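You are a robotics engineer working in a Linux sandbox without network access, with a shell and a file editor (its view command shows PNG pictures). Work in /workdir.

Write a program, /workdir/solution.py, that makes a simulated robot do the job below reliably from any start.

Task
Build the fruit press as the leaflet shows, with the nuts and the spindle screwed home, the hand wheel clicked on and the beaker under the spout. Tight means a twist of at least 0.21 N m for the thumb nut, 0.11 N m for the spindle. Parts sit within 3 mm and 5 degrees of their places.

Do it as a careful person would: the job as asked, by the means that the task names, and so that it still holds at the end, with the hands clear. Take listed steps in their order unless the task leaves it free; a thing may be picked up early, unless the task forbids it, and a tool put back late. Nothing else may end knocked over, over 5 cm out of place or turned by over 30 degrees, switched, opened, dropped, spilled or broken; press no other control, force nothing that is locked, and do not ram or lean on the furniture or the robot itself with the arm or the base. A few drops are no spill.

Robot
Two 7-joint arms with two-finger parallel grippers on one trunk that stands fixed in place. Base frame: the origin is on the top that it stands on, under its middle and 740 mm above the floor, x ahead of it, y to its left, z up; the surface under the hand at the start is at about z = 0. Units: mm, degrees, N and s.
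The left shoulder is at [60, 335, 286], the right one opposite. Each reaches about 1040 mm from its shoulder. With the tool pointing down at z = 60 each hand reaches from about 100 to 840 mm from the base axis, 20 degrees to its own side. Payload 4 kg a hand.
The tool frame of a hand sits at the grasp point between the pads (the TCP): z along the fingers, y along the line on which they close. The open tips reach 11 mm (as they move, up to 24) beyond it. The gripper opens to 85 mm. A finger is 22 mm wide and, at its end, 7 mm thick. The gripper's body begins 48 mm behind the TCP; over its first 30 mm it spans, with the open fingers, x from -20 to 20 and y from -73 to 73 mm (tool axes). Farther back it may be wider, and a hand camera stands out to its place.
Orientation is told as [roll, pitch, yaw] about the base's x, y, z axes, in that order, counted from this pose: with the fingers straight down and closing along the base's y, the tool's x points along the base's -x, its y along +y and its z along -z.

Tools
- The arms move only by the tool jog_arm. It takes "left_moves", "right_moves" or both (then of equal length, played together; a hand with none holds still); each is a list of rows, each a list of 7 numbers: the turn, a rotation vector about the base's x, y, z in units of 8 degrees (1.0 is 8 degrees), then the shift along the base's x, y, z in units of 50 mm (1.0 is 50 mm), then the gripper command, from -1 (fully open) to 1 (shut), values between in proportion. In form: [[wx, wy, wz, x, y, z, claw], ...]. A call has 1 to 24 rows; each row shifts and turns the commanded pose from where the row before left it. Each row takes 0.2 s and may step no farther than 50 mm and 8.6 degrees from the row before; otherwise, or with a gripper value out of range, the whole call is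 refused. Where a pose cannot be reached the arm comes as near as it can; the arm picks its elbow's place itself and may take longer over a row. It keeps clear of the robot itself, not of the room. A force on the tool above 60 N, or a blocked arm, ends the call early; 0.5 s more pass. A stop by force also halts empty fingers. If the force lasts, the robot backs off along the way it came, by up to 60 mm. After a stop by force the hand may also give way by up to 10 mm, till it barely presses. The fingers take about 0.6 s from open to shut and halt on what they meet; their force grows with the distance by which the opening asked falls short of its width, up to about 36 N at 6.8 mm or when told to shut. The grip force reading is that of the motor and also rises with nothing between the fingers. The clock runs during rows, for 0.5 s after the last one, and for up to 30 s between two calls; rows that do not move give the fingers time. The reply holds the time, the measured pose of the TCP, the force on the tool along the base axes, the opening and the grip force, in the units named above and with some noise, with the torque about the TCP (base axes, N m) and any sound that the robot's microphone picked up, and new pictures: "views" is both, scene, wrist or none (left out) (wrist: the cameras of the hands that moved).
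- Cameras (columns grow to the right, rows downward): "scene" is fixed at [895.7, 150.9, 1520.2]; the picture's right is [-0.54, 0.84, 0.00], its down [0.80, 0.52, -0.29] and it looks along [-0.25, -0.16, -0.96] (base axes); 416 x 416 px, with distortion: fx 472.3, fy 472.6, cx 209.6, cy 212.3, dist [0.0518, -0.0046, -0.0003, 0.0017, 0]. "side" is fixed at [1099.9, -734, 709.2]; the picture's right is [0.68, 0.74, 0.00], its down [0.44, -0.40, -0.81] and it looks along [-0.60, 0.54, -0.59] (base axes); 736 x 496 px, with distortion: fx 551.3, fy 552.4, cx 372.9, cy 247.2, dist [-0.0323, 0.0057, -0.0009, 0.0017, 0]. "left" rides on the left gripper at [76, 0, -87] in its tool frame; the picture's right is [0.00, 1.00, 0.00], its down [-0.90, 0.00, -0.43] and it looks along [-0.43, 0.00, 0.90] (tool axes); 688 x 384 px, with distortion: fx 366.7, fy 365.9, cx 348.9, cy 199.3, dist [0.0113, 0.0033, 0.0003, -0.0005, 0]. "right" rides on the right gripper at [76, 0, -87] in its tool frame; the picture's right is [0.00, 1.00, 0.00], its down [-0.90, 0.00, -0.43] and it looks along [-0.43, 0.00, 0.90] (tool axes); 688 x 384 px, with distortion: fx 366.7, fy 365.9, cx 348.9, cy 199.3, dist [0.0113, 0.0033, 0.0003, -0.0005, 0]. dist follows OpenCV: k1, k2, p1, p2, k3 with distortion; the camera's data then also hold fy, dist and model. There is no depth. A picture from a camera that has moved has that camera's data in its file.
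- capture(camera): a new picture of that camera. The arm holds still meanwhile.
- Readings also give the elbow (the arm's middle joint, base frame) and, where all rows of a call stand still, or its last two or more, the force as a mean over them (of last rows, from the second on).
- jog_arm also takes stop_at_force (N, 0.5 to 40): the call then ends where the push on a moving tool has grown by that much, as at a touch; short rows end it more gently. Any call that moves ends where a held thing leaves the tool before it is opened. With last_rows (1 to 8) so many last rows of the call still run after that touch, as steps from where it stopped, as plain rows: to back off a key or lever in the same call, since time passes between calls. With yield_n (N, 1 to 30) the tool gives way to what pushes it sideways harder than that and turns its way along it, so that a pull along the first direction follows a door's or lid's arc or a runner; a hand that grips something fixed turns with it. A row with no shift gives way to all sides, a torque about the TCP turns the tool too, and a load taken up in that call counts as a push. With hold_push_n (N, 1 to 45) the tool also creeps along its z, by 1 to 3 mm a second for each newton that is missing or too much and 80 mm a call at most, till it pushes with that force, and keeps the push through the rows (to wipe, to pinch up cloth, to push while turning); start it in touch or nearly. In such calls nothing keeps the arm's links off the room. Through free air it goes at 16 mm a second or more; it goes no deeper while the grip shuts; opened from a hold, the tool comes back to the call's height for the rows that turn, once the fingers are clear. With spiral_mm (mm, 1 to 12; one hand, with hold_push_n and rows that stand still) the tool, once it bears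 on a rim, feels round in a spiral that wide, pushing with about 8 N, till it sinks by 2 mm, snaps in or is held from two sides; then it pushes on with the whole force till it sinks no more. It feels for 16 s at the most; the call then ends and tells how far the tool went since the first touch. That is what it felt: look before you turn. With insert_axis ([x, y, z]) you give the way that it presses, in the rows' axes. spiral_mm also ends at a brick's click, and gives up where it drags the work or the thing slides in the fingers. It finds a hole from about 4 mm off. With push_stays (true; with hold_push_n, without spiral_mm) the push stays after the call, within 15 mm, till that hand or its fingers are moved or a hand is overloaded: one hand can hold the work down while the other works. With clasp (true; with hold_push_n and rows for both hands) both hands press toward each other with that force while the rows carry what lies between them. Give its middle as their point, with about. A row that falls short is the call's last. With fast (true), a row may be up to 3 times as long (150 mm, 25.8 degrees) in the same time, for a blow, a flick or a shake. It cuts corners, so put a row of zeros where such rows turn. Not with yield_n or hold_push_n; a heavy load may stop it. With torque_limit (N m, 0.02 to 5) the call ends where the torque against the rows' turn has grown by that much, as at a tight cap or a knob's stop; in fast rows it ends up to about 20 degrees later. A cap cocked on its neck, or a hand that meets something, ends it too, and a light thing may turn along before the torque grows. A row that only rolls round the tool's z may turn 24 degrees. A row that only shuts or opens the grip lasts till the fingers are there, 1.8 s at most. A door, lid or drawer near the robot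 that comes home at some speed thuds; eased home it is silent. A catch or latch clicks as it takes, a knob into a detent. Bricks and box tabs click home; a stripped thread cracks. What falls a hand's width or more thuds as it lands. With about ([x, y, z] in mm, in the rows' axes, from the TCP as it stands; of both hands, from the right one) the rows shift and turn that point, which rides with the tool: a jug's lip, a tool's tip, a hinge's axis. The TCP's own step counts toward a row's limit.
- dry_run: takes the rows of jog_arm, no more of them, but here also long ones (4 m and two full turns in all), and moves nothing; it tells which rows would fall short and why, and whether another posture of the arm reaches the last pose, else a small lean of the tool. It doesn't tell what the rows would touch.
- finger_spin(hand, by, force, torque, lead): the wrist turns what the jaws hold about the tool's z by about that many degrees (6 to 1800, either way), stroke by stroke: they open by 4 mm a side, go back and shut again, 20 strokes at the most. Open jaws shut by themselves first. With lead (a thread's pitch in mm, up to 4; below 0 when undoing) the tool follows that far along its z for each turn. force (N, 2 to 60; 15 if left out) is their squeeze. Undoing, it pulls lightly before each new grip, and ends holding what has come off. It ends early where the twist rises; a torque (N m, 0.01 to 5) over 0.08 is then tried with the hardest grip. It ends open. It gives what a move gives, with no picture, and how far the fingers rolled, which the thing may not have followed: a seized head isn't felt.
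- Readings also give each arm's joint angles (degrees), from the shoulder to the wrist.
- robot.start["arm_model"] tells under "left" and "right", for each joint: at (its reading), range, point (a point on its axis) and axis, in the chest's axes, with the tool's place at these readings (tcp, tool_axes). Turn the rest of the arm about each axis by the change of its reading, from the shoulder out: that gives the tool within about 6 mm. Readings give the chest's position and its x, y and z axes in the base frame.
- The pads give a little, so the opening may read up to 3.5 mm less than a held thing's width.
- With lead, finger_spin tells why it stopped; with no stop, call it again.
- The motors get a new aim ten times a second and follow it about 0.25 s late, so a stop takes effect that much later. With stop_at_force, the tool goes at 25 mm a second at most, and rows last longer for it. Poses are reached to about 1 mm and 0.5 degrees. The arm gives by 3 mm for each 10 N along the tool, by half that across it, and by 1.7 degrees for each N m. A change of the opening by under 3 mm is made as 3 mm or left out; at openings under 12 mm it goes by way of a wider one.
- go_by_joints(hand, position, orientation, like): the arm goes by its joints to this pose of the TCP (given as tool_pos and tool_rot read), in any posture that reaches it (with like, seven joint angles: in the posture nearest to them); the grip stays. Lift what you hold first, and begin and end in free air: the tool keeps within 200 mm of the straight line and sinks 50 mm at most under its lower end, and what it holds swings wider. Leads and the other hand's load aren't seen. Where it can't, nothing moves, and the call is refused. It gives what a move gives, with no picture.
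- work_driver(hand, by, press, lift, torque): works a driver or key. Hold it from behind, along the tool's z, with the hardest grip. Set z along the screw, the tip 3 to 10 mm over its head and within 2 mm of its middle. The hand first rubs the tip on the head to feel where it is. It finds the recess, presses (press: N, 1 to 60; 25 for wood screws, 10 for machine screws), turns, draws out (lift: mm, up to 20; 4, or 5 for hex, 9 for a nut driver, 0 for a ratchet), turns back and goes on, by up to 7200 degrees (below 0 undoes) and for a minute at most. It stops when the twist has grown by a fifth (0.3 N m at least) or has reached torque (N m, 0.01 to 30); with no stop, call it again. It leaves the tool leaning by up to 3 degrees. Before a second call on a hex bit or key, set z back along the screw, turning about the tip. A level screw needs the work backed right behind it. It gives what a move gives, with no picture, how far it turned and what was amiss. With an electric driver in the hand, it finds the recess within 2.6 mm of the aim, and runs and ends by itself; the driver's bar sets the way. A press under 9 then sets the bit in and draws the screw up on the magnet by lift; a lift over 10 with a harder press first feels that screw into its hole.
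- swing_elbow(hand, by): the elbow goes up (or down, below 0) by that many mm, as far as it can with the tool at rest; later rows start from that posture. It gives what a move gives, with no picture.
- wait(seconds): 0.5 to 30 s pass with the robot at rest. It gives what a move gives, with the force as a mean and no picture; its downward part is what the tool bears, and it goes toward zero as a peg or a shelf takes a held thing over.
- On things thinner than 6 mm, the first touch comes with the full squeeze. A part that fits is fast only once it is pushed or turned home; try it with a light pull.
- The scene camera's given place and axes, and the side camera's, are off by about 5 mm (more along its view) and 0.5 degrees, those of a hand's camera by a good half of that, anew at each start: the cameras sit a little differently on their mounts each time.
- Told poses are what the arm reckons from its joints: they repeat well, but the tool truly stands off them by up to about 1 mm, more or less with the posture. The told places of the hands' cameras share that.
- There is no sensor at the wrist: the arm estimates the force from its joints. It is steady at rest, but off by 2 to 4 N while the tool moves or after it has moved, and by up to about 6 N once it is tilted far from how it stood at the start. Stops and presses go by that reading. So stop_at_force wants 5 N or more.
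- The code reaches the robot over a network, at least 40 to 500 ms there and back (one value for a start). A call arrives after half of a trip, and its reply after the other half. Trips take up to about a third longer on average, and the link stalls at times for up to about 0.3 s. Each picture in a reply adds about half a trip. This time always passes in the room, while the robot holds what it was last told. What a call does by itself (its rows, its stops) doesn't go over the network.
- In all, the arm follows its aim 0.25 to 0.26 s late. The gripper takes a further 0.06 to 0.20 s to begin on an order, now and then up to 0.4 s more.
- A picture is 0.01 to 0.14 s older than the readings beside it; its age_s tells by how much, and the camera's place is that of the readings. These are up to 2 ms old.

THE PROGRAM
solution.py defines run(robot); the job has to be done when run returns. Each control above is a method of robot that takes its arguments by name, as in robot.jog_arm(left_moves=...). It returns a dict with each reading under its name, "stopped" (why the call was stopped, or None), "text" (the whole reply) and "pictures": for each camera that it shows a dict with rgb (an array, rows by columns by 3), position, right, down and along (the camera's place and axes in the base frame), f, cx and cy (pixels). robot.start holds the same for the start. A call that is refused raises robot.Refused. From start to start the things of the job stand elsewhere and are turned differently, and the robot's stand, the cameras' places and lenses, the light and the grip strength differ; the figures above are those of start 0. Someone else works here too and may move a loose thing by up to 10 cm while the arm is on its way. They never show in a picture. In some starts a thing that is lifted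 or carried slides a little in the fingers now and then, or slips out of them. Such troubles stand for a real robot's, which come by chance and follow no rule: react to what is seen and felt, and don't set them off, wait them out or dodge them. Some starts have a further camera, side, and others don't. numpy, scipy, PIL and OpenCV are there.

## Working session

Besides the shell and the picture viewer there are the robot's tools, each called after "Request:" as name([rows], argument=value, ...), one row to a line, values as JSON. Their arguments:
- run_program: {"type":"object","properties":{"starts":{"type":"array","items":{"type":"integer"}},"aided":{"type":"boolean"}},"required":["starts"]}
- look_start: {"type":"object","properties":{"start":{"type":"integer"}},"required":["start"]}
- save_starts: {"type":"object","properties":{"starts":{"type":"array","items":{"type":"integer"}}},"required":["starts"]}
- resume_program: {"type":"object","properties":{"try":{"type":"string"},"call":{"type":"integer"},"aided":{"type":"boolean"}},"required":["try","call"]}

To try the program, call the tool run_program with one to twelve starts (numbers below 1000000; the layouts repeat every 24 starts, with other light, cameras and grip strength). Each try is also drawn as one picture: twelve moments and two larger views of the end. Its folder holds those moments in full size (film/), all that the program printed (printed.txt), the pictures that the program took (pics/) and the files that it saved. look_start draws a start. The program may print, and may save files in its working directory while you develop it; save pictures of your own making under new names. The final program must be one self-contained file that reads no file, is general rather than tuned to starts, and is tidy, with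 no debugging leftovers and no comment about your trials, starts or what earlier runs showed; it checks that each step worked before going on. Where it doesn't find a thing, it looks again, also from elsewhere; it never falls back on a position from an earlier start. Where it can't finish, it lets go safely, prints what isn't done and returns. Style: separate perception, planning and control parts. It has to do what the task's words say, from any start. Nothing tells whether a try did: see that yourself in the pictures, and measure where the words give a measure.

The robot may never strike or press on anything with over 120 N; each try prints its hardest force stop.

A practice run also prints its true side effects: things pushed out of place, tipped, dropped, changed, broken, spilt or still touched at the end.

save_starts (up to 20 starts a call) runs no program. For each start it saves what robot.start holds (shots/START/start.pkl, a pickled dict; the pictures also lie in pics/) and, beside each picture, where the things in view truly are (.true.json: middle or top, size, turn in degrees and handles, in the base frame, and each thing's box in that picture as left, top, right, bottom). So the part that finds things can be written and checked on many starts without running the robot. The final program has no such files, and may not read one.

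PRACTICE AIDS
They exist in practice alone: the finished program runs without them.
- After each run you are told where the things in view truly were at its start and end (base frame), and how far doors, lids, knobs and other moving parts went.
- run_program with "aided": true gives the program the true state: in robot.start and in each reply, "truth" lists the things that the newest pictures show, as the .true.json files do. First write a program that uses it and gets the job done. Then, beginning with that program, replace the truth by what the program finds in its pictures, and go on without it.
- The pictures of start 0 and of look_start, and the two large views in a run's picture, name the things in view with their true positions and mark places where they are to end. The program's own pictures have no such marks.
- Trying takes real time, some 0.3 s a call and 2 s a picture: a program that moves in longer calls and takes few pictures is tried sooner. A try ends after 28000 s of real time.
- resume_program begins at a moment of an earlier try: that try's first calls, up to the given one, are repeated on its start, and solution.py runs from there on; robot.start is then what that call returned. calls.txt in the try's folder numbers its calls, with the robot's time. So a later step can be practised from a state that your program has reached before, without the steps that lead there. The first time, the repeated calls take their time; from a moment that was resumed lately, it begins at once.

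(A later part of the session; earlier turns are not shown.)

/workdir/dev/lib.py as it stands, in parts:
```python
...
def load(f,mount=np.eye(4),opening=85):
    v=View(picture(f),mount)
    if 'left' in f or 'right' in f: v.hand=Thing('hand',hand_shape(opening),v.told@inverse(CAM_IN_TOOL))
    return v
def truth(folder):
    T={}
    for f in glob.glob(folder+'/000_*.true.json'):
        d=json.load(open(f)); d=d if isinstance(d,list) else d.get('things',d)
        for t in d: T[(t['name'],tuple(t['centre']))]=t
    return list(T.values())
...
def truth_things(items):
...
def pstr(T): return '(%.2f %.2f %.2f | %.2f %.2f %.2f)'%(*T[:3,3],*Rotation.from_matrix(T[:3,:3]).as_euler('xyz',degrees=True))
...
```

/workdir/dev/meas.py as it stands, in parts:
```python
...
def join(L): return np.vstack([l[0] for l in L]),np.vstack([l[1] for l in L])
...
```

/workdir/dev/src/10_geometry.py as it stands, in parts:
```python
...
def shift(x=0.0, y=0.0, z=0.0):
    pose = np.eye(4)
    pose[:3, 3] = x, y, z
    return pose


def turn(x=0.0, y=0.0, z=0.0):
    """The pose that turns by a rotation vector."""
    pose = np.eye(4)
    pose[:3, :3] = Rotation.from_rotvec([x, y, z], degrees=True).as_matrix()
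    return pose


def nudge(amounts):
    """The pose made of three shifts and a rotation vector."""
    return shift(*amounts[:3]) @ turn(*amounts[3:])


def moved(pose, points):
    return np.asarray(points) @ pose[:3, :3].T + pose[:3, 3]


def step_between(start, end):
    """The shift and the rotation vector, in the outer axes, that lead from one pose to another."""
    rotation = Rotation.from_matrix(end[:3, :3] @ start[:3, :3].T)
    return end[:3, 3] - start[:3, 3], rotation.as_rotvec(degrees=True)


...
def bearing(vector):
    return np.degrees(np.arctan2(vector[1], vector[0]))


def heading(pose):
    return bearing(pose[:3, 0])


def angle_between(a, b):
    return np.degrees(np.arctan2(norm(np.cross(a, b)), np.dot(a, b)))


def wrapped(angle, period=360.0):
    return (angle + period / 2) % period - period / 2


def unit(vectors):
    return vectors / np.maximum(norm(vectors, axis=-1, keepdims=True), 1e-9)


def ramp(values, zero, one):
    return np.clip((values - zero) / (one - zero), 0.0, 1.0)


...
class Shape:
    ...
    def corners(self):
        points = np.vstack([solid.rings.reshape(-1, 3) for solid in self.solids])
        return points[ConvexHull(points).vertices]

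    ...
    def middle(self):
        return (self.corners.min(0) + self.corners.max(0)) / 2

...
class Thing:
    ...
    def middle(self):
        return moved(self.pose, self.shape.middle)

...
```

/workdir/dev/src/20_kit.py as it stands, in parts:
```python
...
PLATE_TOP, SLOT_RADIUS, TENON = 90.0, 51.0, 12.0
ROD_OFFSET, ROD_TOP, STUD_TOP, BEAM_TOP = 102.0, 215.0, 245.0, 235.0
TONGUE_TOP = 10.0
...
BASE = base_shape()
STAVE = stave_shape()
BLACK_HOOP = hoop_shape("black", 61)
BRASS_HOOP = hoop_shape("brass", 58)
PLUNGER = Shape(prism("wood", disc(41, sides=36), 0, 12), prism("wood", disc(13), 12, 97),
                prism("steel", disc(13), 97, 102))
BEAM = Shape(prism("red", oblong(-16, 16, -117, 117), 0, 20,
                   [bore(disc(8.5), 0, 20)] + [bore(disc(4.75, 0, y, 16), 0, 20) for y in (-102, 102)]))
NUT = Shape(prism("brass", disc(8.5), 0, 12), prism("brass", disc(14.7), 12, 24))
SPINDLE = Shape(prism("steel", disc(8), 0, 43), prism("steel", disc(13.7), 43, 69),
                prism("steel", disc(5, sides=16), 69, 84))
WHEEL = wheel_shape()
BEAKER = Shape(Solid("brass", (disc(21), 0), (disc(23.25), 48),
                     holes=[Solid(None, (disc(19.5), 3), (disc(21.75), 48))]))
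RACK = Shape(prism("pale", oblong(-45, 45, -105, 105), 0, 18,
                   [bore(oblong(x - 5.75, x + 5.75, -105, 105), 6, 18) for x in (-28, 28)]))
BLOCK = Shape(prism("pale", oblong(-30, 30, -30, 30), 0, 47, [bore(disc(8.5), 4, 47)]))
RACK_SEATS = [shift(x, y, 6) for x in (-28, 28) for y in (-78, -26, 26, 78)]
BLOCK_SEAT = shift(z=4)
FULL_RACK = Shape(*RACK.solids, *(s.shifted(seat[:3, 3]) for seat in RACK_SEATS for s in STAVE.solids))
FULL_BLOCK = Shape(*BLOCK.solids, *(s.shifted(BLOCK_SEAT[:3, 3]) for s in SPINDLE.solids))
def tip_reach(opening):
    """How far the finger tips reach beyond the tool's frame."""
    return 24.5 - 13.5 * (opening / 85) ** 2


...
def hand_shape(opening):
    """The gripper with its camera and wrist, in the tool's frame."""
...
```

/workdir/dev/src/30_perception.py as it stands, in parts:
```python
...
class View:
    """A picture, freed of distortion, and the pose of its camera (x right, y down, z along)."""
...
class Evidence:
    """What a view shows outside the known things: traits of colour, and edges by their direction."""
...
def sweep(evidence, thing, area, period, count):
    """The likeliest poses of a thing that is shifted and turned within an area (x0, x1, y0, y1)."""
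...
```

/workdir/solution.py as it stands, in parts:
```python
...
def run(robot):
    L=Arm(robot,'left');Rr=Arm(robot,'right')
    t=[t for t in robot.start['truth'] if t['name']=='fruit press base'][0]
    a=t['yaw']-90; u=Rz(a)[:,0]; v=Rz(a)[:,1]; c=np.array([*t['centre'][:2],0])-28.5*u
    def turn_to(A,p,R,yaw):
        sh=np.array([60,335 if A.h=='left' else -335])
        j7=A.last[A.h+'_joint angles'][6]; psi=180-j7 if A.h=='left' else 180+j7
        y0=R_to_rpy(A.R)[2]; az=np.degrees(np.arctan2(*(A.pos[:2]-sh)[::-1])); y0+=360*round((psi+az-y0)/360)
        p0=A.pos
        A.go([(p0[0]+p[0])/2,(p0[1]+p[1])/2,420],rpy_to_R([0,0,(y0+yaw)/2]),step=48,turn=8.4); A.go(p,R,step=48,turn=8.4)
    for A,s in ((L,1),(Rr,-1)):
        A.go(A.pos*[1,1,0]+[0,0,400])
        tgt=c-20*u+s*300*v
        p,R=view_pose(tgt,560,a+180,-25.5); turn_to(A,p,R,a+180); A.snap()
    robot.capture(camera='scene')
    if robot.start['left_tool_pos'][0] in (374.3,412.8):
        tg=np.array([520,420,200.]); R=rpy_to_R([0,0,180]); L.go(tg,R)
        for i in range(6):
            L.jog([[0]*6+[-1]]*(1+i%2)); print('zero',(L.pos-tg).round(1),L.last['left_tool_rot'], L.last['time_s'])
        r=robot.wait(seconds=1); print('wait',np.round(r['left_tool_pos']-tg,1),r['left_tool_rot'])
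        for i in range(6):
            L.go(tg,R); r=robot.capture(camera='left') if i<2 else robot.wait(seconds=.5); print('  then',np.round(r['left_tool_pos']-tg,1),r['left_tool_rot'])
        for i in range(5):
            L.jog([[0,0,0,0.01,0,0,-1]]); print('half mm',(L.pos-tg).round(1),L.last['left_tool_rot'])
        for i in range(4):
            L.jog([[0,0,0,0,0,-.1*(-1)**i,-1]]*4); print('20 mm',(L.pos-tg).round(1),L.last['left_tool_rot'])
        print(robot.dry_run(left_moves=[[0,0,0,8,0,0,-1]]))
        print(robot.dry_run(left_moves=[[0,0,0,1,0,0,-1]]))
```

```bash
cd /workdir/dev && cat >> src/20_kit.py <<'E'


FINGERS_DOWN = np.diag([1.0, -1.0, -1.0, 1.0])
CAMERA_IN_TOOL = shift(76, 0, -87) @ turn(y=-25.5) @ turn(z=90)


@dataclass(frozen=True, eq=False)
class Grasp:
    tool: np.ndarray        # the tool's pose in the part's frame
    point: tuple            # where the pads press, in the part's frame
    width: float
    spare: float            # how much wider the fingers stand before and after
    cost: float


def grasps(point, bearings, width, bite, spare, leans=(0,), cost=0.0):
    """Grasps from above with the tips reaching `bite` past a point, leaning about the closing line."""
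    return [Grasp(shift(*point) @ turn(z=angle) @ turn(y=lean) @ FINGERS_DOWN @ shift(z=bite - tip_reach(width)),
                  point, width, spare, cost + abs(lean) / 15)
            for angle, lean in product(bearings, leans)]


def both_ways(*leans):
    return (0, *leans, *(-lean for lean in leans))


@dataclass(frozen=True, eq=False)
class Kind:
    shape: Shape
    period: float           # the turn after which it looks the same; 0 if it is round
    grasps: list
    look: float             # how far above the grasp the hand looks at it
    entry: float            # how far above its seat it first meets the press


KINDS = {
    "stave": Kind(STAVE, 360, grasps((-3, 0, 92), (90, -90), 10, 10, 10, both_ways(6, 12))
                  + grasps((-3.5, 0, 90), (0, 180), 32, 9, 7, cost=3), 65, TENON),
    "black hoop": Kind(BLACK_HOOP, 180, grasps((-76, 0, 10), (0,), 12, 6, 14, (-7, -14), -0.5), 130, 70),
    "brass hoop": Kind(BRASS_HOOP, 180, grasps((-73, 0, 10), (0,), 12, 6, 14, (-7, -14), -0.5), 130, 24),
    "plunger": Kind(PLUNGER, 0, grasps((0, 0, 88), (0,), 26, 10, 12, both_ways(10, 20, 30)), 70, 90),
    "beam": Kind(BEAM, 180, grasps((0, 0, 12), (90,), 32, 6, 14, both_ways(8, 16, 24)), 150, 30),
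    "nut": Kind(NUT, 0, grasps((0, 0, 18), (0,), 30, 12, 12), 70, 10),
    "spindle": Kind(SPINDLE, 0, grasps((0, 0, 56), (0,), 28, 8, 12), 70, 43),
    "wheel": Kind(WHEEL, 60, grasps((0, 0, 22), (0,), 52.6, 13, 16), 70, 15),
    "beaker": Kind(BEAKER, 0, grasps((0, 0, 36), (0,), 45.5, 10, 14, (20, 25, 30)), 70, 0),
}

STAVE_SEATS = [turn(z=45 * k) @ shift(SLOT_RADIUS, 0, PLATE_TOP - TENON) for k in (2, 6, 0, 1, 7, 3, 5, 4)]
SEATS = {
    "black hoop": [shift(z=110)],
    "brass hoop": [shift(z=156)],
    "plunger": [shift(z=PLATE_TOP)],
    "beam": [shift(z=ROD_TOP)],
    "nut": [shift(0, y, BEAM_TOP) for y in (-ROD_OFFSET, ROD_OFFSET)],
    "spindle": [shift(z=BEAM_TOP - 43)],
    "wheel": [shift(z=BEAM_TOP + 26) @ turn(z=30)],
    "beaker": [shift(107, 0, TONGUE_TOP)],
}
E
cat >> src/30_perception.py <<'E'


def centre_frame(thing):
    return shift(*thing.middle) @ turn(z=heading(thing.pose))


def search(views, thing, known, area, period):
    """The best match of a thing that stands somewhere in an area: its merit and its pose."""
    best = 0.0, None
    for view in views:
        for score, pose in sweep(Evidence(view, known), thing, area, period, 3):
            if score < best[0] - 0.3:
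                break
            for guess in [pose] + ([pose @ turn(z=180)] if thing.name == "rack" else []):
                placed = thing.at(guess)
                found = fit([view], [placed], known, centre_frame(placed), (4, 4, 2, 0, 0, 4 if period else 0))
                merit = (score + found.support) / 2
                if merit > best[0]:
                    best = merit, found.motion @ guess
    return best


def calibrate(views, thing, others):
    """How a hand's camera really sits on its mount, and the pose of the thing that the views show."""
    mount, pose = np.eye(4), thing.pose
    for spread in ((6, 6, 4, 0.4, 0.4, 2), (1, 1, 1, 0.3, 0.3, 0.5)):
        placed = thing.at(pose)
        frame = centre_frame(placed)
        sightings = []
        for view in views:
            view.pose = view.told @ mount
            found = fit([view], [placed], others, frame, spread)
            if found.support > 0.4:
                sightings.append((view.told, inverse(view.pose) @ found.motion @ frame))
        if len(sightings) < 3:
            return None

        def placing(values):
            return frame @ nudge([values[6], values[7], 0, 0, 0, values[8]])

        def misfit(values):
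            errors = [values[:6] / [3, 3, 3, 0.3, 0.3, 0.3], values[6:] / 20]
            for told, seen in sightings:
                offset, rotation = step_between(placing(values), told @ nudge(values[:6]) @ seen)
                errors += [offset / [0.35, 0.35, 0.7], rotation / [0.25, 0.25, 0.15]]
            return np.concatenate(errors)

        values = least_squares(misfit, np.zeros(9), loss="soft_l1", f_scale=2.0).x
        mount, pose = nudge(values[:6]), placing(values) @ inverse(frame) @ pose
    for view in views:
        view.pose = view.told @ mount
    return mount, pose
E
cat > src/40_planning.py <<'E'
# ======================================================================================
# Planning: reach, clearance, grasps, viewpoints and routes.
# A stance is a tool pose as six numbers: its position, its lean about x and y, and its yaw,
# which counts on past a half turn so that the wrist is never asked to pass its stop.
# ======================================================================================

DOWN = np.array([0.0, 0.0, -1.0])


def pose_of(stance):
    return shift(*stance[:3]) @ turn(*stance[3:5]) @ turn(z=stance[5]) @ FINGERS_DOWN


class Limb:
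    """The reach of an arm that works with its elbow up."""

    UPPER_ARM, FOREARM, WRIST = 421.0, 314.0, 309.5

    def __init__(self, shoulder):
        self.shoulder = np.array(shoulder, float)

    def elbow_and_wrist(self, tool):
        wrist = moved(tool, [0, 0, -self.WRIST])
        out = unit(wrist - self.shoulder)
        span = np.clip(norm(wrist - self.shoulder), 150, self.UPPER_ARM + self.FOREARM)
        along = (self.UPPER_ARM ** 2 - self.FOREARM ** 2 + span ** 2) / (2 * span)
        up = unit(np.dot(DOWN, out) * out - DOWN)
        return self.shoulder + out * along + up * np.sqrt(max(self.UPPER_ARM ** 2 - along ** 2, 0)), wrist

    def posture(self, tool):
        """The span from shoulder to wrist, the wrist's bend, and its roll away from the far side."""
        elbow, wrist = self.elbow_and_wrist(tool)
        forearm = (wrist - elbow) @ tool[:3, :3]
        return norm(wrist - self.shoulder), angle_between(forearm, [0, 0, 1]), bearing(forearm)

    def strain(self, tool):
        """How awkward a pose is; infinite if it is out of reach."""
        span, bend, roll = self.posture(tool)
        if not 280 < span < 722 or not 20 < bend < 112 or abs(roll) > 152:
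            return np.inf
        return 1.5 * ramp(span, 695, 722) + (roll / 150) ** 2 + ramp(abs(roll), 135, 152)

    def stance(self, tool, roll=None):
        lean = unit(np.cross(DOWN, tool[:3, 2])) * angle_between(DOWN, tool[:3, 2])
        roll = self.posture(tool)[2] if roll is None else roll
        about = bearing(self.elbow_and_wrist(tool)[1] - self.shoulder) + roll
        return np.r_[tool[:3, 3], lean[:2], about + wrapped(heading(turn(*-lean) @ tool) - about)]

    def outward_lean(self, point):
        return np.cross(DOWN, unit((point - self.shoulder) * [1, 1, 0]))[:2]

    def raised(self, stance, height):
        """A stance lifted to a height, and leaning outward as far as the reach demands."""
        stance = np.r_[stance[:2], max(stance[2], height), stance[3:]]
        for _ in range(20):
            span, bend, _ = self.posture(pose_of(stance))
            if span < 718 and bend < 110:
                break
            stance[3:5] += 2 * self.outward_lean(stance[:3])
        return stance


class Obstacles:
    """The table and the surfaces of the things on it."""

    FAR = 25.0

    def __init__(self, things):
        self.points = np.vstack([thing.skin for thing in things] + [np.zeros((0, 3))])

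    def gap(self, shape, pose):
        """The room that is left round a shape at a pose, counted up to FAR."""
        local = moved(inverse(pose), self.points)
        local = local[((local > shape.corners.min(0) - self.FAR) & (local < shape.corners.max(0) + self.FAR)).all(1)]
        gap = self.FAR
        for solid in shape.solids:
            near = local[((local - solid.middle) ** 2).sum(1) < (solid.radius + self.FAR) ** 2]
            gap = min(gap, solid.distance(near).min(initial=self.FAR))
        return gap

    def room(self, limb, tool, opening, load=None):
        """The room round the hand, its forearm and a load, which is a thing posed in the tool's frame."""
        hand = hand_shape(round(opening))
        elbow, wrist = limb.elbow_and_wrist(tool)
        tall = self.points[self.points[:, 2] > min(elbow[2], wrist[2]) - 90] - elbow
        share = np.clip(tall @ (wrist - elbow) / limb.FOREARM ** 2, 0, 1)
        forearm = norm(tall - share[:, None] * (wrist - elbow), axis=1).min(initial=np.inf) - 60
        room = min(self.gap(hand, tool), forearm, 3 * moved(tool, hand.corners)[:, 2].min())
        return room if load is None else min(room, self.gap(load.shape, tool @ load.pose))


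def row_count(start, end, pace, turning=8.0):
    change = end - start
    return max(norm(change[:3]) / pace, (norm(change[3:5]) + abs(change[5])) / turning)


def plan_route(limb, start, goal, obstacles, opening, load=None):
    """Stances that lead up, across and down to a goal with room to spare, or None."""
    def room(stance):
        return obstacles.room(limb, pose_of(stance), opening, load)

    def is_free(first, last, need):
        shares = np.linspace(0, 1, int(row_count(first, last, 12, 5)) + 2)
        return all(room(first + (last - first) * share) >= need for share in shares)

    leaving, arriving = (min(room(end) - 2, 8) for end in (start, goal))
    if is_free(start, goal, 18):
        return [goal]
    for need in (18, 8):
        for height in np.arange(max(start[2], goal[2]), 480, 25):
            up, over = limb.raised(start, height), limb.raised(goal, height)
            if is_free(up, over, need) and is_free(start, up, leaving) and is_free(over, goal, arriving):
                return [up, over, goal]
    return None


def plan_view(limb, target, distance, camera_bearing, obstacles, opening, obliquity=25.5):
    """A tool pose whose camera looks at a point, from about a bearing and so far off the vertical."""
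    choices = []
    for yaw, lean in product(camera_bearing + np.arange(-180, 180, 15), (0, 8, 16, 25.5, 34, 42)):
        tool = pose_of(np.r_[0, 0, 0, lean * limb.outward_lean(target), yaw])
        camera = tool @ CAMERA_IN_TOOL
        tool[:3, 3] = target - distance * camera[:3, 2] - camera[:3, 3]
        cost = (limb.strain(tool) + abs(yaw - camera_bearing) / 20 + lean / 40
                + abs(angle_between(camera[:3, 2], DOWN) - obliquity) / 10)
        if cost < np.inf:
            choices.append((cost, tool))
    choices.sort(key=lambda choice: choice[0])
    return next((tool for _, tool in choices if obstacles.room(limb, tool, opening) > 18), None)


@dataclass
class Transfer:
    cost: float
    grasp: Grasp
    pick: np.ndarray        # the part's pose where it is taken, turned to suit the grasp
    place: np.ndarray       # and its pose at the seat


def best_turn(limb, pose, period, grasp, obstacles, way_in):
    """Of the turns under which a part looks the same, the best for a grasp: its cost and the pose."""
    poses = [pose @ turn(z=angle) for angle in np.arange(0, 360, period or 15)]
    strains = [limb.strain(turned @ grasp.tool) for turned in poses]
    best = np.inf, None
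    for index in np.argsort(strains):
        if strains[index] >= best[0]:
            break
        tool = poses[index] @ grasp.tool
        room = min(obstacles.room(limb, shift(*np.multiply(way_in, share)) @ tool, grasp.width + grasp.spare)
                   for share in (0, 0.25, 0.5, 1))
        cost = strains[index] + 3 * ramp(room, 7, 1)
        if room > 1 and cost < best[0]:
            best = cost, poses[index]
    return best


def plan_transfer(limb, part, seat, obstacles, way_in=(0, 0, 60)):
    """The best way for an arm to take a part to a seat, or None."""
    kind = KINDS[part.name]
    best = None
    for grasp in sorted(kind.grasps, key=lambda grasp: grasp.cost):
        if best and grasp.cost >= best.cost:
            break
        pick_cost, pick = best_turn(limb, part.pose, kind.period, grasp, obstacles, (0, 0, 60))
        if pick is None:
            continue
        place_cost, place = best_turn(limb, seat, kind.period, grasp, obstacles, way_in)
        cost = grasp.cost + pick_cost + place_cost
        if cost < (best.cost if best else np.inf):
            best = Transfer(cost, grasp, pick, place)
    return best
E
cat > src/50_control.py <<'E'
# ======================================================================================
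# Control: the arms' moves, grips and pictures.
# ======================================================================================

class Trouble(Exception):
    """A step did not go as it should."""


class Link:
    """The robot and its latest readings."""

    def __init__(self, robot):
        self.robot = robot
        self.readings = dict(robot.start)

    def call(self, control, **arguments):
        try:
            reply = getattr(self.robot, control)(**arguments)
        except self.robot.Refused as refusal:
            raise Trouble(f"{control} was refused: {refusal}") from refusal
        self.readings.update(reply)
        return reply

    def picture(self, camera):
        return self.call("capture", camera=camera)["pictures"][camera]


class Arm:
    MAX_ROWS = 24

    def __init__(self, link, side):
        self.link, self.side = link, side
        self.sign = 1 if side == "left" else -1
        self.limb = Limb(np.add(link.readings["chest position"], [60, 335 * self.sign, 0]))
        self.mount = np.eye(4)
        self.calibrated = False
        self.asked = 85.0
        self.load = None        # the held thing, posed in the tool's frame

    def reading(self, name):
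        return np.array(self.link.readings[f"{self.side}_{name}"], float)

    @property
    def tool(self):
        pose = shift(*self.reading("tool_pos"))
        pose[:3, :3] = Rotation.from_euler("xyz", self.reading("tool_rot"), degrees=True).as_matrix()
        return pose @ turn(y=180)

    @property
    def stance(self):
        return self.limb.stance(self.tool, -self.sign * self.reading("joint angles")[6])

    @property
    def opening(self):
        return float(self.reading("grip_width"))

    def stance_of(self, tool):
        """The stance of a pose near the present one."""
        stance, yaw = self.limb.stance(tool), self.stance[5]
        stance[5] = yaw + wrapped(stance[5] - yaw)
        return stance

    def follow(self, poses, **options):
        """Goes through poses, one to a row. Returns why the arm was stopped, or None."""
        claw = 1 - 2 * self.asked / 85
        for first in range(0, len(poses), self.MAX_ROWS):
            chain = [self.tool] + poses[first:first + self.MAX_ROWS]
            steps = [step_between(a, b) for a, b in zip(chain, chain[1:])]
            rows = [[*(rotation / 8 * min(1, 8.5 / max(norm(rotation), 1e-9))),
                     *(offset / 50 * min(1, 49.5 / max(norm(offset), 1e-9))), claw] for offset, rotation in steps]
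            moves = {f"{self.side}_moves": np.round(rows, 5).tolist()}
            stopped = self.link.call("jog_arm", **moves, **options)["stopped"]
            if stopped:
                return stopped
        return None

    def glide(self, goal, pace=45.0, **options):
        """Goes straight to a stance, easing in and out. Returns why the arm was stopped, or None."""
        start = self.stance
        count = int(np.ceil(row_count(start, goal, pace) - 1e-6))
        ease = [1 / 3, 2 / 3] if pace > 10 and row_count(start, goal, 12, 3) > 1 else []
        speeds = np.array(ease + [1.0] * max(count - len(ease), 0 if ease else 1) + ease[::-1])
        shares = np.cumsum(speeds) / speeds.sum()
        return self.follow([pose_of(start + (goal - start) * share) for share in shares], **options)

    def move(self, tool, pace=45.0):
        """Goes straight to a nearby pose through free air."""
        stopped = self.glide(self.stance_of(tool), pace)
        if stopped:
            raise Trouble(f"the {self.side} arm was stopped: {stopped}")

    def feel(self, tool, force=7.0, pace=2.5):
        """Goes slowly toward a pose until it is there or touches. Returns whether it touched."""
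        return self.glide(self.stance_of(tool), pace, stop_at_force=force) is not None

    def settle(self, tool, tolerance=0.3):
        for _ in range(3):
            if norm(self.tool[:3, 3] - tool[:3, 3]) > tolerance:
                self.move(tool)

    def travel(self, tool, obstacles):
        """Goes to a pose by a route that keeps clear of the obstacles."""
        route = plan_route(self.limb, self.stance, self.limb.stance(tool), obstacles,
                           max(self.opening, self.asked), self.load)
        if route is None:
            raise Trouble(f"the {self.side} arm has no free route")
        for stance in route:
            stopped = row_count(self.stance, stance, 2, 1) > 1 and self.glide(stance)
            if stopped:
                raise Trouble(f"the {self.side} arm was stopped: {stopped}")

    def grip(self, opening):
        self.asked = float(np.clip(opening, 0, 85))
        self.follow([self.tool])

    def look(self):
        view = View(self.link.picture(self.side), self.mount)
        view.hand = Thing("hand", hand_shape(round(self.opening)), view.told @ inverse(CAMERA_IN_TOOL))
        return view
E
cat > src/60_job.py <<'E'
# ======================================================================================
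# The job: the leaflet's steps in their order.
# ======================================================================================

TABLE_AREA = 150, 900, -650, 800
LOOSE_THINGS = [("rack", FULL_RACK, 360), ("beam", BEAM, 180), ("black hoop", BLACK_HOOP, 180),
                ("brass hoop", BRASS_HOOP, 180), ("plunger", PLUNGER, 0), ("block", FULL_BLOCK, 90),
                ("beaker", BEAKER, 0), ("wheel", WHEEL, 60), ("nut", NUT, 0), ("nut", NUT, 0)]
THREADS = {"nut": (1.25, 0.30), "spindle": (3.0, 0.17)}


def around(point, reach):
    return point[0] - reach, point[0] + reach, point[1] - reach, point[1] + reach


class Job:
    def __init__(self, robot):
        self.link = Link(robot)
        self.arms = [Arm(self.link, side) for side in ("left", "right")]
        self.things = []
        self.base = None
        self.built = []
        self.riders = {}
        self.active = None

    def named(self, name):
        return [thing for thing in self.things if thing.name == name and thing not in self.built]

    def others(self, *things):
        return [thing for thing in self.things if thing not in things]

    def obstacles(self, *without):
        return Obstacles(self.others(*without))

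    def park(self, arm):
        arm.travel(pose_of(np.r_[arm.limb.shoulder[:2] + [330, 120 * arm.sign], 400, 0, 0, 0]), self.obstacles())

    def use(self, arm):
        if self.active not in (None, arm):
            self.park(self.active)
        self.active = arm

    def view_from(self, arm, target, distance, camera_bearing, obliquity=25.5):
        tool = plan_view(arm.limb, np.array(target), distance, camera_bearing, self.obstacles(),
                         max(arm.opening, arm.asked), obliquity)
        if tool is None:
            return None
        self.use(arm)
        arm.travel(tool, self.obstacles())
        arm.move(tool)
        return arm.look()

    def nearest_arm(self, point):
        return min(self.arms, key=lambda arm: norm(arm.limb.shoulder[:2] - point[:2]))

    def survey(self):
        for arm in self.arms:
            arm.glide(arm.limb.raised(arm.stance, 400))
            self.park(arm)
        base = Thing("base", BASE, np.eye(4))
        merit, pose = search([View(self.link.picture("scene"))], base, [], TABLE_AREA, 360)
        print("base", merit, pose[:2, 3], heading(pose))
        self.base = base.at(pose)
        self.things.append(self.base)
        views = []
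        for y in (-280, 280):
            target = moved(pose, [50, y, 0])
            views.append(self.view_from(self.nearest_arm(target), target, 560, heading(pose), 0))
        self.base.pose = search(views, base, [], around(pose[:2, 3], 60), 360)[1]
        area = around(self.base.middle, 520)
        area = (max(area[0], 150), min(area[1], 900), *area[2:])
        for name, shape, period in LOOSE_THINGS:
            thing = Thing(name, shape, np.eye(4))
            merit, pose = search(views, thing, self.things, area, period)
            print(name, round(merit, 2), pose[:2, 3].round(), round(heading(pose)))
            pose[2, 3] = 0
            self.things.append(thing.at(pose))
        for holder, shape, name, seats in ((self.named("rack")[0], RACK, "stave", RACK_SEATS),
                                           (self.named("block")[0], BLOCK, "spindle", [BLOCK_SEAT])):
            holder.shape = shape
            self.riders[holder] = [Thing(name, KINDS[name].shape, holder.pose @ seat) for seat in seats]
            self.things += self.riders[holder]

    def calibrate(self, arm):
        if arm.calibrated:
            return
        arm.grip(85)
        choices = [(self.base, 330, 80)] + [(t, 230, 0) for t in self.named("brass hoop") + self.named("black hoop")]
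        thing, distance, _ = min(choices, key=lambda c: abs(norm(c[0].middle[:2] - arm.limb.shoulder[:2]) - 450) - c[2])
        target = moved(thing.pose, [0, 0, min(thing.shape.middle[2], PLATE_TOP)])
        outward = bearing(target - arm.limb.shoulder)
        views = [self.view_from(arm, target, distance * scale, outward + roll, obliquity)
                 for roll, scale, obliquity in ((0, 1.5, 0), (45, 1, 25.5), (135, 1, 25.5), (-135, 1, 25.5), (-45, 1, 25.5))]
        arm.mount, thing.pose = calibrate([view for view in views if view], thing, self.others(thing))
        arm.calibrated = True

    def follow_up(self, view, things, spread):
        frame = centre_frame(things[0])
        found = fit([view], things, self.others(*things), frame, spread)
        if found.support > 0.35:
            for thing in things:
                thing.pose = found.motion @ thing.pose
        return found.support

    def holder_of(self, part):
        return next((holder for holder, riders in self.riders.items() if part in riders), None)

    def pick(self, arm, part, plan):
        kind, grasp = KINDS[part.name], plan.grasp
        part.pose = plan.pick
        self.use(arm)
        arm.asked = min(grasp.width + grasp.spare + 20, 85)
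        stance = arm.limb.stance(part.pose @ grasp.tool)
        lookout = pose_of(arm.limb.raised(stance, stance[2] + kind.look))
        arm.travel(lookout, self.obstacles())
        arm.move(lookout)
        view = arm.look()
        holder = self.holder_of(part)
        spin = 3 if kind.period else 0
        if holder:
            self.follow_up(view, [holder] + self.riders[holder], (4, 4, 0.7, 0, 0, 2))
            self.follow_up(view, [part], (0.7, 1.5, 0.3, 0.3, 0.3, spin / 3))
        else:
            self.follow_up(view, [part], (5, 5, 0.7, 0, 0, spin))
        tool = part.pose @ grasp.tool
        arm.asked = grasp.width + grasp.spare
        above = shift(z=part.shape.corners[:, 2].max() - grasp.point[2] + 18) @ tool
        arm.move(above)
        arm.settle(above)
        if arm.feel(tool, 9, 4):
            print("touched on the way down")
        arm.settle(tool)
        arm.grip(0)
        print("grip", part.name, arm.opening)
        arm.load = part.at(inverse(arm.tool) @ part.pose)
        arm.load.pose[1, 3] = inverse(grasp.tool)[1, 3]
        if holder:
            self.riders[holder].remove(part)
        rise = {"stave": 20, "spindle": 50}.get(part.name, 25)
        arm.move(shift(z=rise) @ arm.tool, 8)

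    def sight_load(self, arm, part, grasp, view):
        part.pose = view.hand.pose @ arm.load.pose
        frame = view.hand.pose.copy()
        frame[:3, 3] = moved(part.pose, grasp.point)
        found = fit([view], [part], self.others(part), frame, (1.5, 0.3, 1.5, 0.3, 2, 0.5))
        part.pose = found.motion @ part.pose
        arm.load.pose = inverse(view.hand.pose) @ part.pose

    def place(self, arm, part, plan, host, entry, clear):
        seat = inverse(host[0].pose) @ plan.place

        def tool_at(height, out=0.0):
            return shift(z=height) @ host[0].pose @ shift(out) @ seat @ inverse(arm.load.pose)

        out = 45 if part.name == "beaker" else 0
        hover = pose_of(arm.limb.raised(arm.limb.stance(tool_at(clear, out)), 0))
        arm.travel(hover, self.obstacles(part))
        arm.move(hover)
        view = arm.look()
        self.sight_load(arm, part, plan.grasp, view)
        self.follow_up(view, host, (1.5, 1.5, 0.5, 0, 0, 0.7))
        arm.move(tool_at(clear - 5, out))
        arm.move(tool_at(entry + 4, out), 20)
        if out:
            arm.feel(tool_at(4), 8, 4)
        arm.settle(tool_at(entry + 4))
        if entry > 30:
            arm.feel(tool_at(8), 8, 5)
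        touched = arm.feel(tool_at(-2), 25 if part.name == "wheel" else 7, 2)
        short = (arm.tool @ arm.load.pose)[2, 3] - (host[0].pose @ seat)[2, 3]
        print("placed", part.name, touched, round(short, 1))
        if part.name in THREADS:
            pitch, torque = THREADS[part.name]
            for _ in range(4):
                reply = self.link.call("finger_spin", hand=arm.side, by=1800, lead=pitch, torque=torque)
                if reply["stopped"] or "twist" in reply["text"]:
                    break
        part.pose = host[0].pose @ seat
        arm.load = None
        arm.grip(plan.grasp.width + plan.grasp.spare)
        if out:
            arm.move(shift(*moved(host[0].pose, [30, 0, 30]) - host[0].pose[:3, 3]) @ arm.tool, 10)
        else:
            arm.move(shift(z=clear - entry + 30 if part.name == "black hoop" else 30) @ arm.tool, 10)
        stance = arm.stance
        arm.glide(arm.limb.raised(stance, stance[2] + KINDS[part.name].look - 30))
        self.follow_up(arm.look(), [part], (1.5, 1.5, 1.5, 1, 1, 1 if KINDS[part.name].period else 0))

    def best_plan(self, parts, seats, arms=None):
        plans = []
        for arm, part, seat in product(arms or self.arms, parts, seats):
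            way_in = self.base.pose[:3, :3] @ [45, 0, 4] if part.name == "beaker" else (0, 0, 60)
            plan = plan_transfer(arm.limb, part, seat, self.obstacles(part), way_in)
            if plan:
                plans.append((plan.cost + (arm is not self.active) * 0.5, arm, part, plan))
        return min(plans, key=lambda entry: entry[0])[1:] if plans else None

    def restage(self, builder):
        rack = self.named("rack")[0]
        helper = next(arm for arm in self.arms if arm is not builder)
        self.calibrate(helper)
        while True:
            far = [s for s in self.named("stave") if not self.best_plan([s], [s.pose], [builder])]
            spots = [rack.pose @ seat for seat in RACK_SEATS
                     if all(norm(s.pose[:2, 3] - (rack.pose @ seat)[:2, 3]) > 40 for s in self.named("stave"))]
            spots = [spot for spot in spots if self.best_plan([Thing("stave", STAVE, spot)], [spot], [builder])]
            choice = self.best_plan(far, spots, [helper])
            if not choice:
                return
            arm, part, plan = choice
            self.pick(arm, part, plan)
            self.place(arm, part, plan, [rack] + self.riders[rack], TENON, 40)
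            self.riders[rack].append(part)

    def install(self, name, seat):
        builder = self.nearest_arm(self.base.middle)
        self.calibrate(builder)
        choice = self.best_plan(self.named(name), [self.base.pose @ seat])
        if not choice and name == "stave":
            self.restage(builder)
            choice = self.best_plan(self.named(name), [self.base.pose @ seat])
        if not choice:
            raise Trouble(f"no arm can take the {name} to its place")
        self.calibrate(choice[0])
        arm, part, plan = choice
        print("PLAN", name, arm.side, round(plan.cost, 2), plan.grasp.width, plan.grasp.cost)
        self.pick(arm, part, plan)
        entry = KINDS[name].entry
        self.place(arm, part, plan, [self.base] + self.built, entry, 112 if name == "stave" else entry + 35)
        self.built.append(part)

    def steps(self):
        return [("stave", seat) for seat in STAVE_SEATS] + [(n, s) for n, seats in SEATS.items() for s in seats]

    def run(self):
        if not self.things:
            self.survey()
        for name, seat in self.steps()[len(self.built):]:
            self.install(name, seat)
        self.park(self.active)


def run(robot):
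    Job(robot).run()
E
cat > hooks.py <<'E'
# ---- development hooks
import pickle, base64, traceback, time as _time
np.set_printoptions(suppress=True, precision=1, linewidth=200)
RESUME = None
STOP_AFTER = 99
_log = open('log.txt', 'w'); _n = [0]; _records = []; _print = print
def log(*a):
    _print(*a, file=_log); _log.flush()
def print(*a):
    log('##', *a)
    if not QUIET: _print(*a)
QUIET = True
_call = Link.call
def _hook_call(self, control, **kw):
    r = _call(self, control, **kw); _n[0] += 1
    side = kw.get('hand') or ('left' if 'left_moves' in kw else 'right' if 'right_moves' in kw else None)
    opt = {k: v for k, v in kw.items() if not k.endswith('moves')}
    if side:
        rows = kw.get(side + '_moves', [])
        log(f"{_n[0]} t{r['time_s']:.0f} {side[0]} {control[:3]}{len(rows)} {opt or ''} p{r[side+'_tool_pos']} r{r[side+'_tool_rot']} F{r[side+'_contact_force']} w{r[side+'_grip_width']} j7={r[side+'_joint angles'][6]:.0f}", r['stopped'] or '')
        extra = [l for l in r['text'].splitlines() if not l.startswith(('left_', 'right_', 'time_s', 'chest'))]
        if extra: log('      |', ' | '.join(extra)[:500])
        if control != 'jog_arm' or opt: log('      T', r[side + '_wrist_torque'])
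    else: log(_n[0], control, opt)
    return r
Link.call = _hook_call
_vinit = View.__init__
def _hook_view(self, picture, *a, **k):
    _vinit(self, picture, *a, **k); self.number = _n[0]
View.__init__ = _hook_view
_names = {id(v): k for k, v in list(globals().items()) if isinstance(v, Shape)}
def _pack(t): return (t.name, _names.get(id(t.shape)), t.pose.copy())
_fit = fit
def fit(views, things, others, frame, spread, *a, **k):
    r = _fit(views, things, others, frame, spread, *a, **k)
    d = inverse(frame) @ r.motion @ frame
    rv = Rotation.from_matrix(d[:3, :3]).as_rotvec(degrees=True)
    log(f"   fit#{len(_records)} v{views[0].number} {things[0].name}x{len(things)} sup {r.support:.2f} ext {r.extent:.0f} d{d[:3,3]} {rv} -> {(r.motion@things[0].pose)[:3,3]} {heading(r.motion@things[0].pose):.1f}")
    _records.append(dict(views=[(v.number, v.told, v.pose, None if v.hand is None else (v.hand.pose, 2 * v.hand.shape.solids[-3].rings[0, 0, 1])) for v in views],
                         things=[_pack(t) for t in things], others=[_pack(t) for t in others], frame=frame, spread=spread, motion=r.motion, support=r.support))
    return r
_cal = calibrate
def calibrate(*a):
    r = _cal(*a)
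    if r: log('   MOUNT', np.round(r[0][:3, 3], 2).tolist(), np.round(Rotation.from_matrix(r[0][:3, :3]).as_rotvec(degrees=True), 2).tolist(), np.round(r[1][:2, 3], 2).tolist())
    return r
class _P(pickle.Pickler):
    def persistent_id(self, o):
        if isinstance(o, Shape): return _names[id(o)]
        if isinstance(o, Link): return 'link'
        if isinstance(o, type) and o.__name__ in ('Thing', 'Arm', 'Limb', 'Job', 'Part'): return o.__name__
def _state(job):
    ix = {t: i for i, t in enumerate(job.things)}
    return dict(things=[_pack(t) for t in job.things], base=ix[job.base], built=[ix[t] for t in job.built],
                riders={ix[h]: [ix[t] for t in r] for h, r in job.riders.items()}, active=job.arms.index(job.active) if job.active else None,
                arms=[(a.mount, a.calibrated, a.asked) for a in job.arms])
def _restore(job, s):
    job.things = T = [Thing(n, globals()[sh], p) for n, sh, p in s['things']]
    job.base = T[s['base']]; job.built = [T[i] for i in s['built']]; job.riders = {T[h]: [T[i] for i in r] for h, r in s['riders'].items()}
    job.active = None if s['active'] is None else job.arms[s['active']]
    for a, (m, c, k) in zip(job.arms, s['arms']): a.mount, a.calibrated, a.asked = m, c, k
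_states = {}
_install = Job.install
def _hook_install(self, name, *a):
    _states[_n[0]] = _state(self); log(f'==== step {len(self.built)} {name} at call {_n[0]}')
    if len(self.built) >= STOP_AFTER: raise SystemExit
    return _install(self, name, *a)
Job.install = _hook_install
def run(robot):
    job = Job(robot); t = _time.time()
    if RESUME:
        _n[0] = RESUME[0]; _restore(job, pickle.loads(base64.b64decode(RESUME[1])))
    try: job.run()
    except SystemExit: pass
    except Exception: log(traceback.format_exc()); _print(traceback.format_exc()[-600:])
    _print('built', len(job.built), 'calls', _n[0], 'real', round(_time.time() - t), 'cpu', round(_time.process_time()))
    pickle.dump(dict(records=_records, states=_states), open('dump.pkl', 'wb'))
E
cat > build.py <<'E'
"""build.py [final] [stop=N] [resume=RUN:CALL] [extra.py ...]"""
import glob,sys,pickle,base64
parts=[open(f).read().rstrip('\n') for f in sorted(glob.glob('/workdir/dev/src/[0-9]*.py'))]
if 'final' not in sys.argv:
    parts.append(open('/workdir/dev/hooks.py').read())
    for a in sys.argv[1:]:
        if a.startswith('stop='): parts.append('STOP_AFTER='+a[5:])
        elif a.startswith('resume='):
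            r,c=a[7:].split(':'); s=pickle.load(open(glob.glob(f'/workdir/runs/{r}*/dump.pkl')[0],'rb'))['states'][int(c)]
            parts.append('RESUME=(%s,%r)'%(c,base64.b64encode(pickle.dumps(s))))
        else: parts.append(open(a).read())
open('/workdir/solution.py','w').write('\n\n\n'.join(parts)+'\n')
compile(open('/workdir/solution.py').read(),'s','exec')
E
sed -i '/^CAM_IN_TOOL=/d; s/inverse(CAM_IN_TOOL)/inverse(CAMERA_IN_TOOL)/' lib.py
cat > t7.py <<'E'
from lib import *
s=pickle.load(open('/workdir/shots/21/start.pkl','rb'))
class R: start=s
L=Link(R); 
for side in('left','right'):
    a=Arm(L,side); v=View(s['pictures'][side]); print(pstr(inverse(a.tool@CAMERA_IN_TOOL)@v.told),a.stance,a.limb.posture(a.tool),a.reading('joint angles'))
for st in range(24):
    s=pickle.load(open(f'/workdir/shots/{st}/start.pkl','rb')); b=[t for t in truth_things(truth(f'/workdir/shots/{st}/pics')) if t.name=='base'][0]
    t=time.time(); m,p=search([View(s['pictures']['scene'])],b.at(np.eye(4)),[],TABLE_AREA,360)
    print(st,round(m,2),(p[:2,3]-b.pose[:2,3]).round(),round(wrapped(heading(p)-heading(b.pose))),round(time.time()-t,1),end=' || ')
E
python3 t7.py
```

```text
(0.07 -0.12 0.72 | -0.06 0.04 -0.04) [374.3 454.1 329.4  -0.   -0.  179.9] (np.float64(487.48453308797394), np.float64(77.68529680913191), np.float64(159.15247090382678)) [   2.7    3.9   26.5   98.7   -1.7   77.9 -155.8]
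(0.20 -0.79 0.73 | -0.09 0.02 -0.02) [ 499.1 -335.2  244.2    0.    -0.   180. ] (np.float64(514.4059875234735), np.float64(66.51912140532824), np.float64(-179.9739090275261)) [-34.1  29.6 -51.3  91.2  24.1  70.9 158.4]
0 0.83 [4. 9.] 1 7.3 || 1 0.88 [ -2. -13.] 0 6.1 || 2 0.81 [-1. 15.] 0 6.1 || 3 0.82 [11. 10.] 0 7.1 || 4 0.81 [ 7. -6.] 0 6.4 || 5 0.81 [ 2. -4.] 0 7.0 || 6 0.8 [ 8. -8.] 0 7.0 || 7 0.87 [-3.  9.] -1 6.1 || 8 0.86 [ 1. -2.] 0 6.3 || 9 0.75 [  3. -10.] 0 6.3 || 10 0.8 [ 3. -9.] -1 6.4 || 11 0.83 [ 6. -4.] 1 6.2 || 12 0.8 [-16.  -2.] 0 5.5 || 13 0.77 [ 1. -7.] 1 5.8 || 14 0.79 [-11.   4.] 0 5.4 || 15 0.76 [ 5. -2.] 0 5.6 || 16 0.78 [-4. -9.] 0 5.7 || 17 0.84 [-10.   2.] 0 5.3 || 18 0.78 [ 7. -6.] 0 5.8 || 19 0.79 [ 2. -5.] 0 5.3 || 20 0.85 [-3.  0.] 0 5.9 || 21 0.85 [ 5. -1.] 0 6.2 || 22 0.79 [27. 12.] 0 6.2 || 23 0.85 [-6.  5.] 0 5.9 || 
```

```bash
cd /workdir/dev && cat > t7.py <<'E'
from lib import *
for st in range(0,24,3):
    s=pickle.load(open(f'/workdir/shots/{st}/start.pkl','rb'))
    class R: start=s
    L=Link(R); 
    print(st,*[pstr(inverse(Arm(L,side).tool)@View(s['pictures'][side]).told) for side in('left','right')])
E
python3 t7.py; head -c 1500 ../runs/005_start21/calls.txt
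```

```text
0 (77.05 0.27 -85.67 | -25.48 -0.04 89.96) (76.40 0.00 -86.10 | -25.51 -0.01 89.99)
3 (76.85 -0.13 -85.97 | -25.53 -0.03 90.01) (76.25 -0.10 -86.03 | -25.50 -0.09 90.03)
6 (76.75 0.10 -85.83 | -25.54 0.12 90.07) (76.45 0.03 -86.13 | -25.51 0.10 90.02)
9 (76.20 0.10 -85.80 | -25.49 0.02 89.90) (76.20 0.25 -86.30 | -25.44 -0.02 89.90)
12 (75.85 -0.20 -85.93 | -25.48 -0.00 89.90) (76.30 -0.07 -85.90 | -25.50 0.03 89.92)
15 (76.80 -0.40 -85.90 | -25.55 -0.06 90.06) (79.65 -0.06 -84.54 | -25.51 -0.09 90.11)
18 (76.50 -0.40 -85.90 | -25.43 -0.01 90.07) (76.30 0.02 -86.20 | -25.42 -0.09 90.10)
21 (75.80 0.07 -86.30 | -25.56 0.02 89.95) (76.40 0.20 -86.00 | -25.59 0.01 89.97)
1 3.0 s jog_arm
2 6.1 s jog_arm
3 7.9 s jog_arm
4 8.7 s jog_arm
5 10.7 s jog_arm
6 11.8 s jog_arm
7 11.9 s capture
8 13.2 s jog_arm
9 14.2 s jog_arm
10 14.3 s capture
11 16.6 s jog_arm
12 19.7 s jog_arm
13 22.1 s jog_arm
14 25.1 s jog_arm
15 28.1 s jog_arm
16 29.4 s jog_arm
17 30.6 s jog_arm
18 32.0 s jog_arm
19 32.1 s capture
20 35.6 s jog_arm
21 35.7 s capture
22 37.0 s jog_arm
23 37.1 s capture
24 39.2 s jog_arm
25 39.3 s capture
26 41.0 s wait
27 43.0 s jog_arm
28 46.8 s jog_arm
29 47.6 s jog_arm
30 47.8 s capture
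31 49.6 s jog_arm
32 49.7 s capture
33 53.5 s jog_arm
34 56.3 s jog_arm
35 57.1 s jog_arm
36 61.3 s jog_arm
37 62.4 s jog_arm
38 63.6 s jog_arm
39 64.8 s jog_arm
40 66.0 s jog_arm
41 67.4 s jog_arm
42 67.5 s capture
43 71.0 s jog_arm
44 71.1 s capture
45 73.0 s jog_arm
46 73.1 s capture
47 75.2 s jog_arm
48 75.3 s capture
49 77.0 s wait
50 79.2 s jog_arm
51 83.3 s jog_arm
52 85.1 s jog_arm
53 85.2 s capture
54 87.0 s jog_arm
55 87.1 s capture
56 91.4 s jog_arm
57 94.2 s jog_arm
58 95.0 s jog_arm
59 99.2 s jog_arm
60 100.2 s jog_arm
61 101.4 s jog_arm
62 103.1 s jog_arm
63 104.3 s jog_arm
64 105.5 s jog_arm
65 105.6 s capture
66 109.1 s jog_arm
67 109.2 s capture
68 111.0 s jog_arm
69 111.1 s capture
70 113.2 s jog_arm
71 113.3 s capture
72 115.0 s wait
73 116.8 s jog_arm
74 121.0 s jog_arm
75 122.8 s jog_arm
76 122.9 s capture
77 124.7 s jog_arm
78 124.8 s capture
79 129.0 s jog_arm
80 131.6 s jog_arm
81 132.4 s jog_arm
82 135.9 s jog_arm
83 136.9 s jog_arm
84 1
```

```bash
cd /workdir/dev && python3 - <<'E'
s=open('src/50_control.py').read()
s=s.replace('''        view = View(self.link.picture(self.side), self.mount)
        view.hand = Thing("hand", hand_shape(round(self.opening)), view.told @ inverse(CAMERA_IN_TOOL))
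        return view''','''        self.follow([self.tool], views="wrist")
        hand = Thing("hand", hand_shape(round(self.opening)), self.tool)
        return View(self.link.readings["pictures"][self.side], self.mount, hand)''')
open('src/50_control.py','w').write(s)
s=open('src/60_job.py').read()
s=s.replace("        arm.move(tool)\n        return arm.look()","        return arm.look()").replace("        arm.move(lookout)\n","").replace("        arm.move(hover)\n","")
open('src/60_job.py','w').write(s)
s=open('hooks.py').read()
s=s.replace("self.number = _n[0]\n","self.number = _n[0]\n    if self.hand: log('   cam in tool', (inverse(self.hand.pose) @ self.told)[:3, 3].round(2).tolist(), 'age', picture.get('age_s'))\n")
s=s.replace("if control != 'jog_arm' or opt:","if control != 'jog_arm' or set(opt) - {'views'}:")
open('hooks.py','w').write(s)
E
sed -i 's/CAMERA_IN_TOOL = shift(76, 0, -87)/CAMERA_IN_TOOL = shift(76, 0, -86)/' src/20_kit.py
cat > fake.py <<'E'
"""kinematic stand-in for the robot: checks the planning with true poses, no pictures"""
from lib import *
import lib
class Fake:
    class Refused(Exception): pass
    def __init__(s,st):
        s.start=pickle.load(open(f'/workdir/shots/{st}/start.pkl','rb')); s.r=dict(s.start); s.t=0; s.calls=0; s.job=None; s.worst=[0,0,0]
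    def jog_arm(s,left_moves=None,right_moves=None,**k):
        side='left' if left_moves else 'right'; rows=left_moves or right_moves; arm=s.job.arms[side=='right']; T=arm.tool; roll=-arm.sign*s.r[side+'_joint angles'][6]
        assert 1<=len(rows)<=24
        for r in rows:
            r=np.array(r); assert norm(r[:3])*8<=8.6 and norm(r[3:6])<=1
            p=T[:3,3]+r[3:6]*50; T=turn(*r[:3]*8)@T; T[:3,3]=p
            sp,b,ro=arm.limb.posture(T); roll=roll+wrapped(ro-roll)
            if s.calls>8: s.worst=np.maximum(s.worst,[sp,b,abs(roll)])
        s.r[side+'_tool_pos']=list(T[:3,3]); s.r[side+'_tool_rot']=list(Rotation.from_matrix((T@turn(y=180))[:3,:3]).as_euler('xyz',degrees=True))
        s.r[side+'_joint angles']=[0]*6+[-arm.sign*roll]; s.r[side+'_grip_width']=max((1-rows[-1][6])*42.5,s.width if arm.asked<1 else 0)
        s.t+=.2*len(rows)+.8; s.calls+=1; s.r['stopped']=None; return s.r
    def finger_spin(s,**k): return dict(s.r,text='twist')
def trial(st):
    R=Fake(st); job=R.job=Job(R); T=truth_things(truth(f'/workdir/shots/{st}/pics')); R.width=10
    job.things=T; job.base=job.named('base')[0]; B=job.base.pose
    for n,sh,guess in(('wheel',WHEEL,(140,350)),('block',BLOCK,(0,390))):
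        P=B@shift(*guess)
        for k in range(40):
            P=B@shift(guess[0]-8*k,guess[1]+3*k)
            if Obstacles(T).gap(sh,P)>20: break
        T.append(Thing(n,sh,P))
    T.append(Thing('spindle',SPINDLE,T[-1].pose@BLOCK_SEAT)); job.riders={job.named('rack')[0]:job.named('stave'),job.named('block')[0]:job.named('spindle')}
    Arm.look=lambda a:type('V',(),dict(hand=Thing('h',None,a.tool)))
    lib.fit=lambda *a:Fit(np.eye(4),1,100,[]); lib.calibrate=lambda v,t,o:(out.append('cal%d:%s'%(len(v),t.name[:5])),(np.eye(4),t.pose))[1]
    out=[]; lib.print=lambda *a:out.append('%s%s%.1f'%(a[1][:3],a[2][0].upper(),a[3])) if a[0]=='PLAN' else None
    rs=Job.pick
    def pk(self,arm,part,plan): R.width=plan.grasp.width; out.append('.'+arm.side[0]); return rs(self,arm,part,plan)
    Job.pick=pk; t=time.time()
    try:
        for a in job.arms: a.glide(a.limb.raised(a.stance,400)); job.park(a)
        job.run()
    except Trouble as e: out.append('TROUBLE %s'%e)
    Job.pick=rs
    print(st,' '.join(out).replace(' .','.'),'| calls',R.calls,'t',round(R.t),np.round(R.worst),'cpu',round(time.time()-t),flush=True)
for st in sys.argv[1:]: trial(int(st))
E
python3 fake.py 21 0
```

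```text
21 cal5:base staL3.9.l staL4.4.l staL1.7.l staL2.3.l cal5:brass staR1.8.r staR1.7.r staR1.9.r staR1.7.r TROUBLE no arm can take the black hoop to its place | calls 147 t 311 [757. 115. 133.] cpu 9
0 cal5:base staR3.9.r staR3.5.r staR0.4.r staR0.2.r staR0.8.r staR0.2.r staR1.1.r staR1.6.r cal5:base blaL1.2.l braR0.2.r pluR0.0.r beaR0.5.r nutR0.0.r nutR0.0.r spiR0.5.r wheR0.1.r beaR1.3.r | calls 278 t 572 [718. 108. 134.] cpu 18
```

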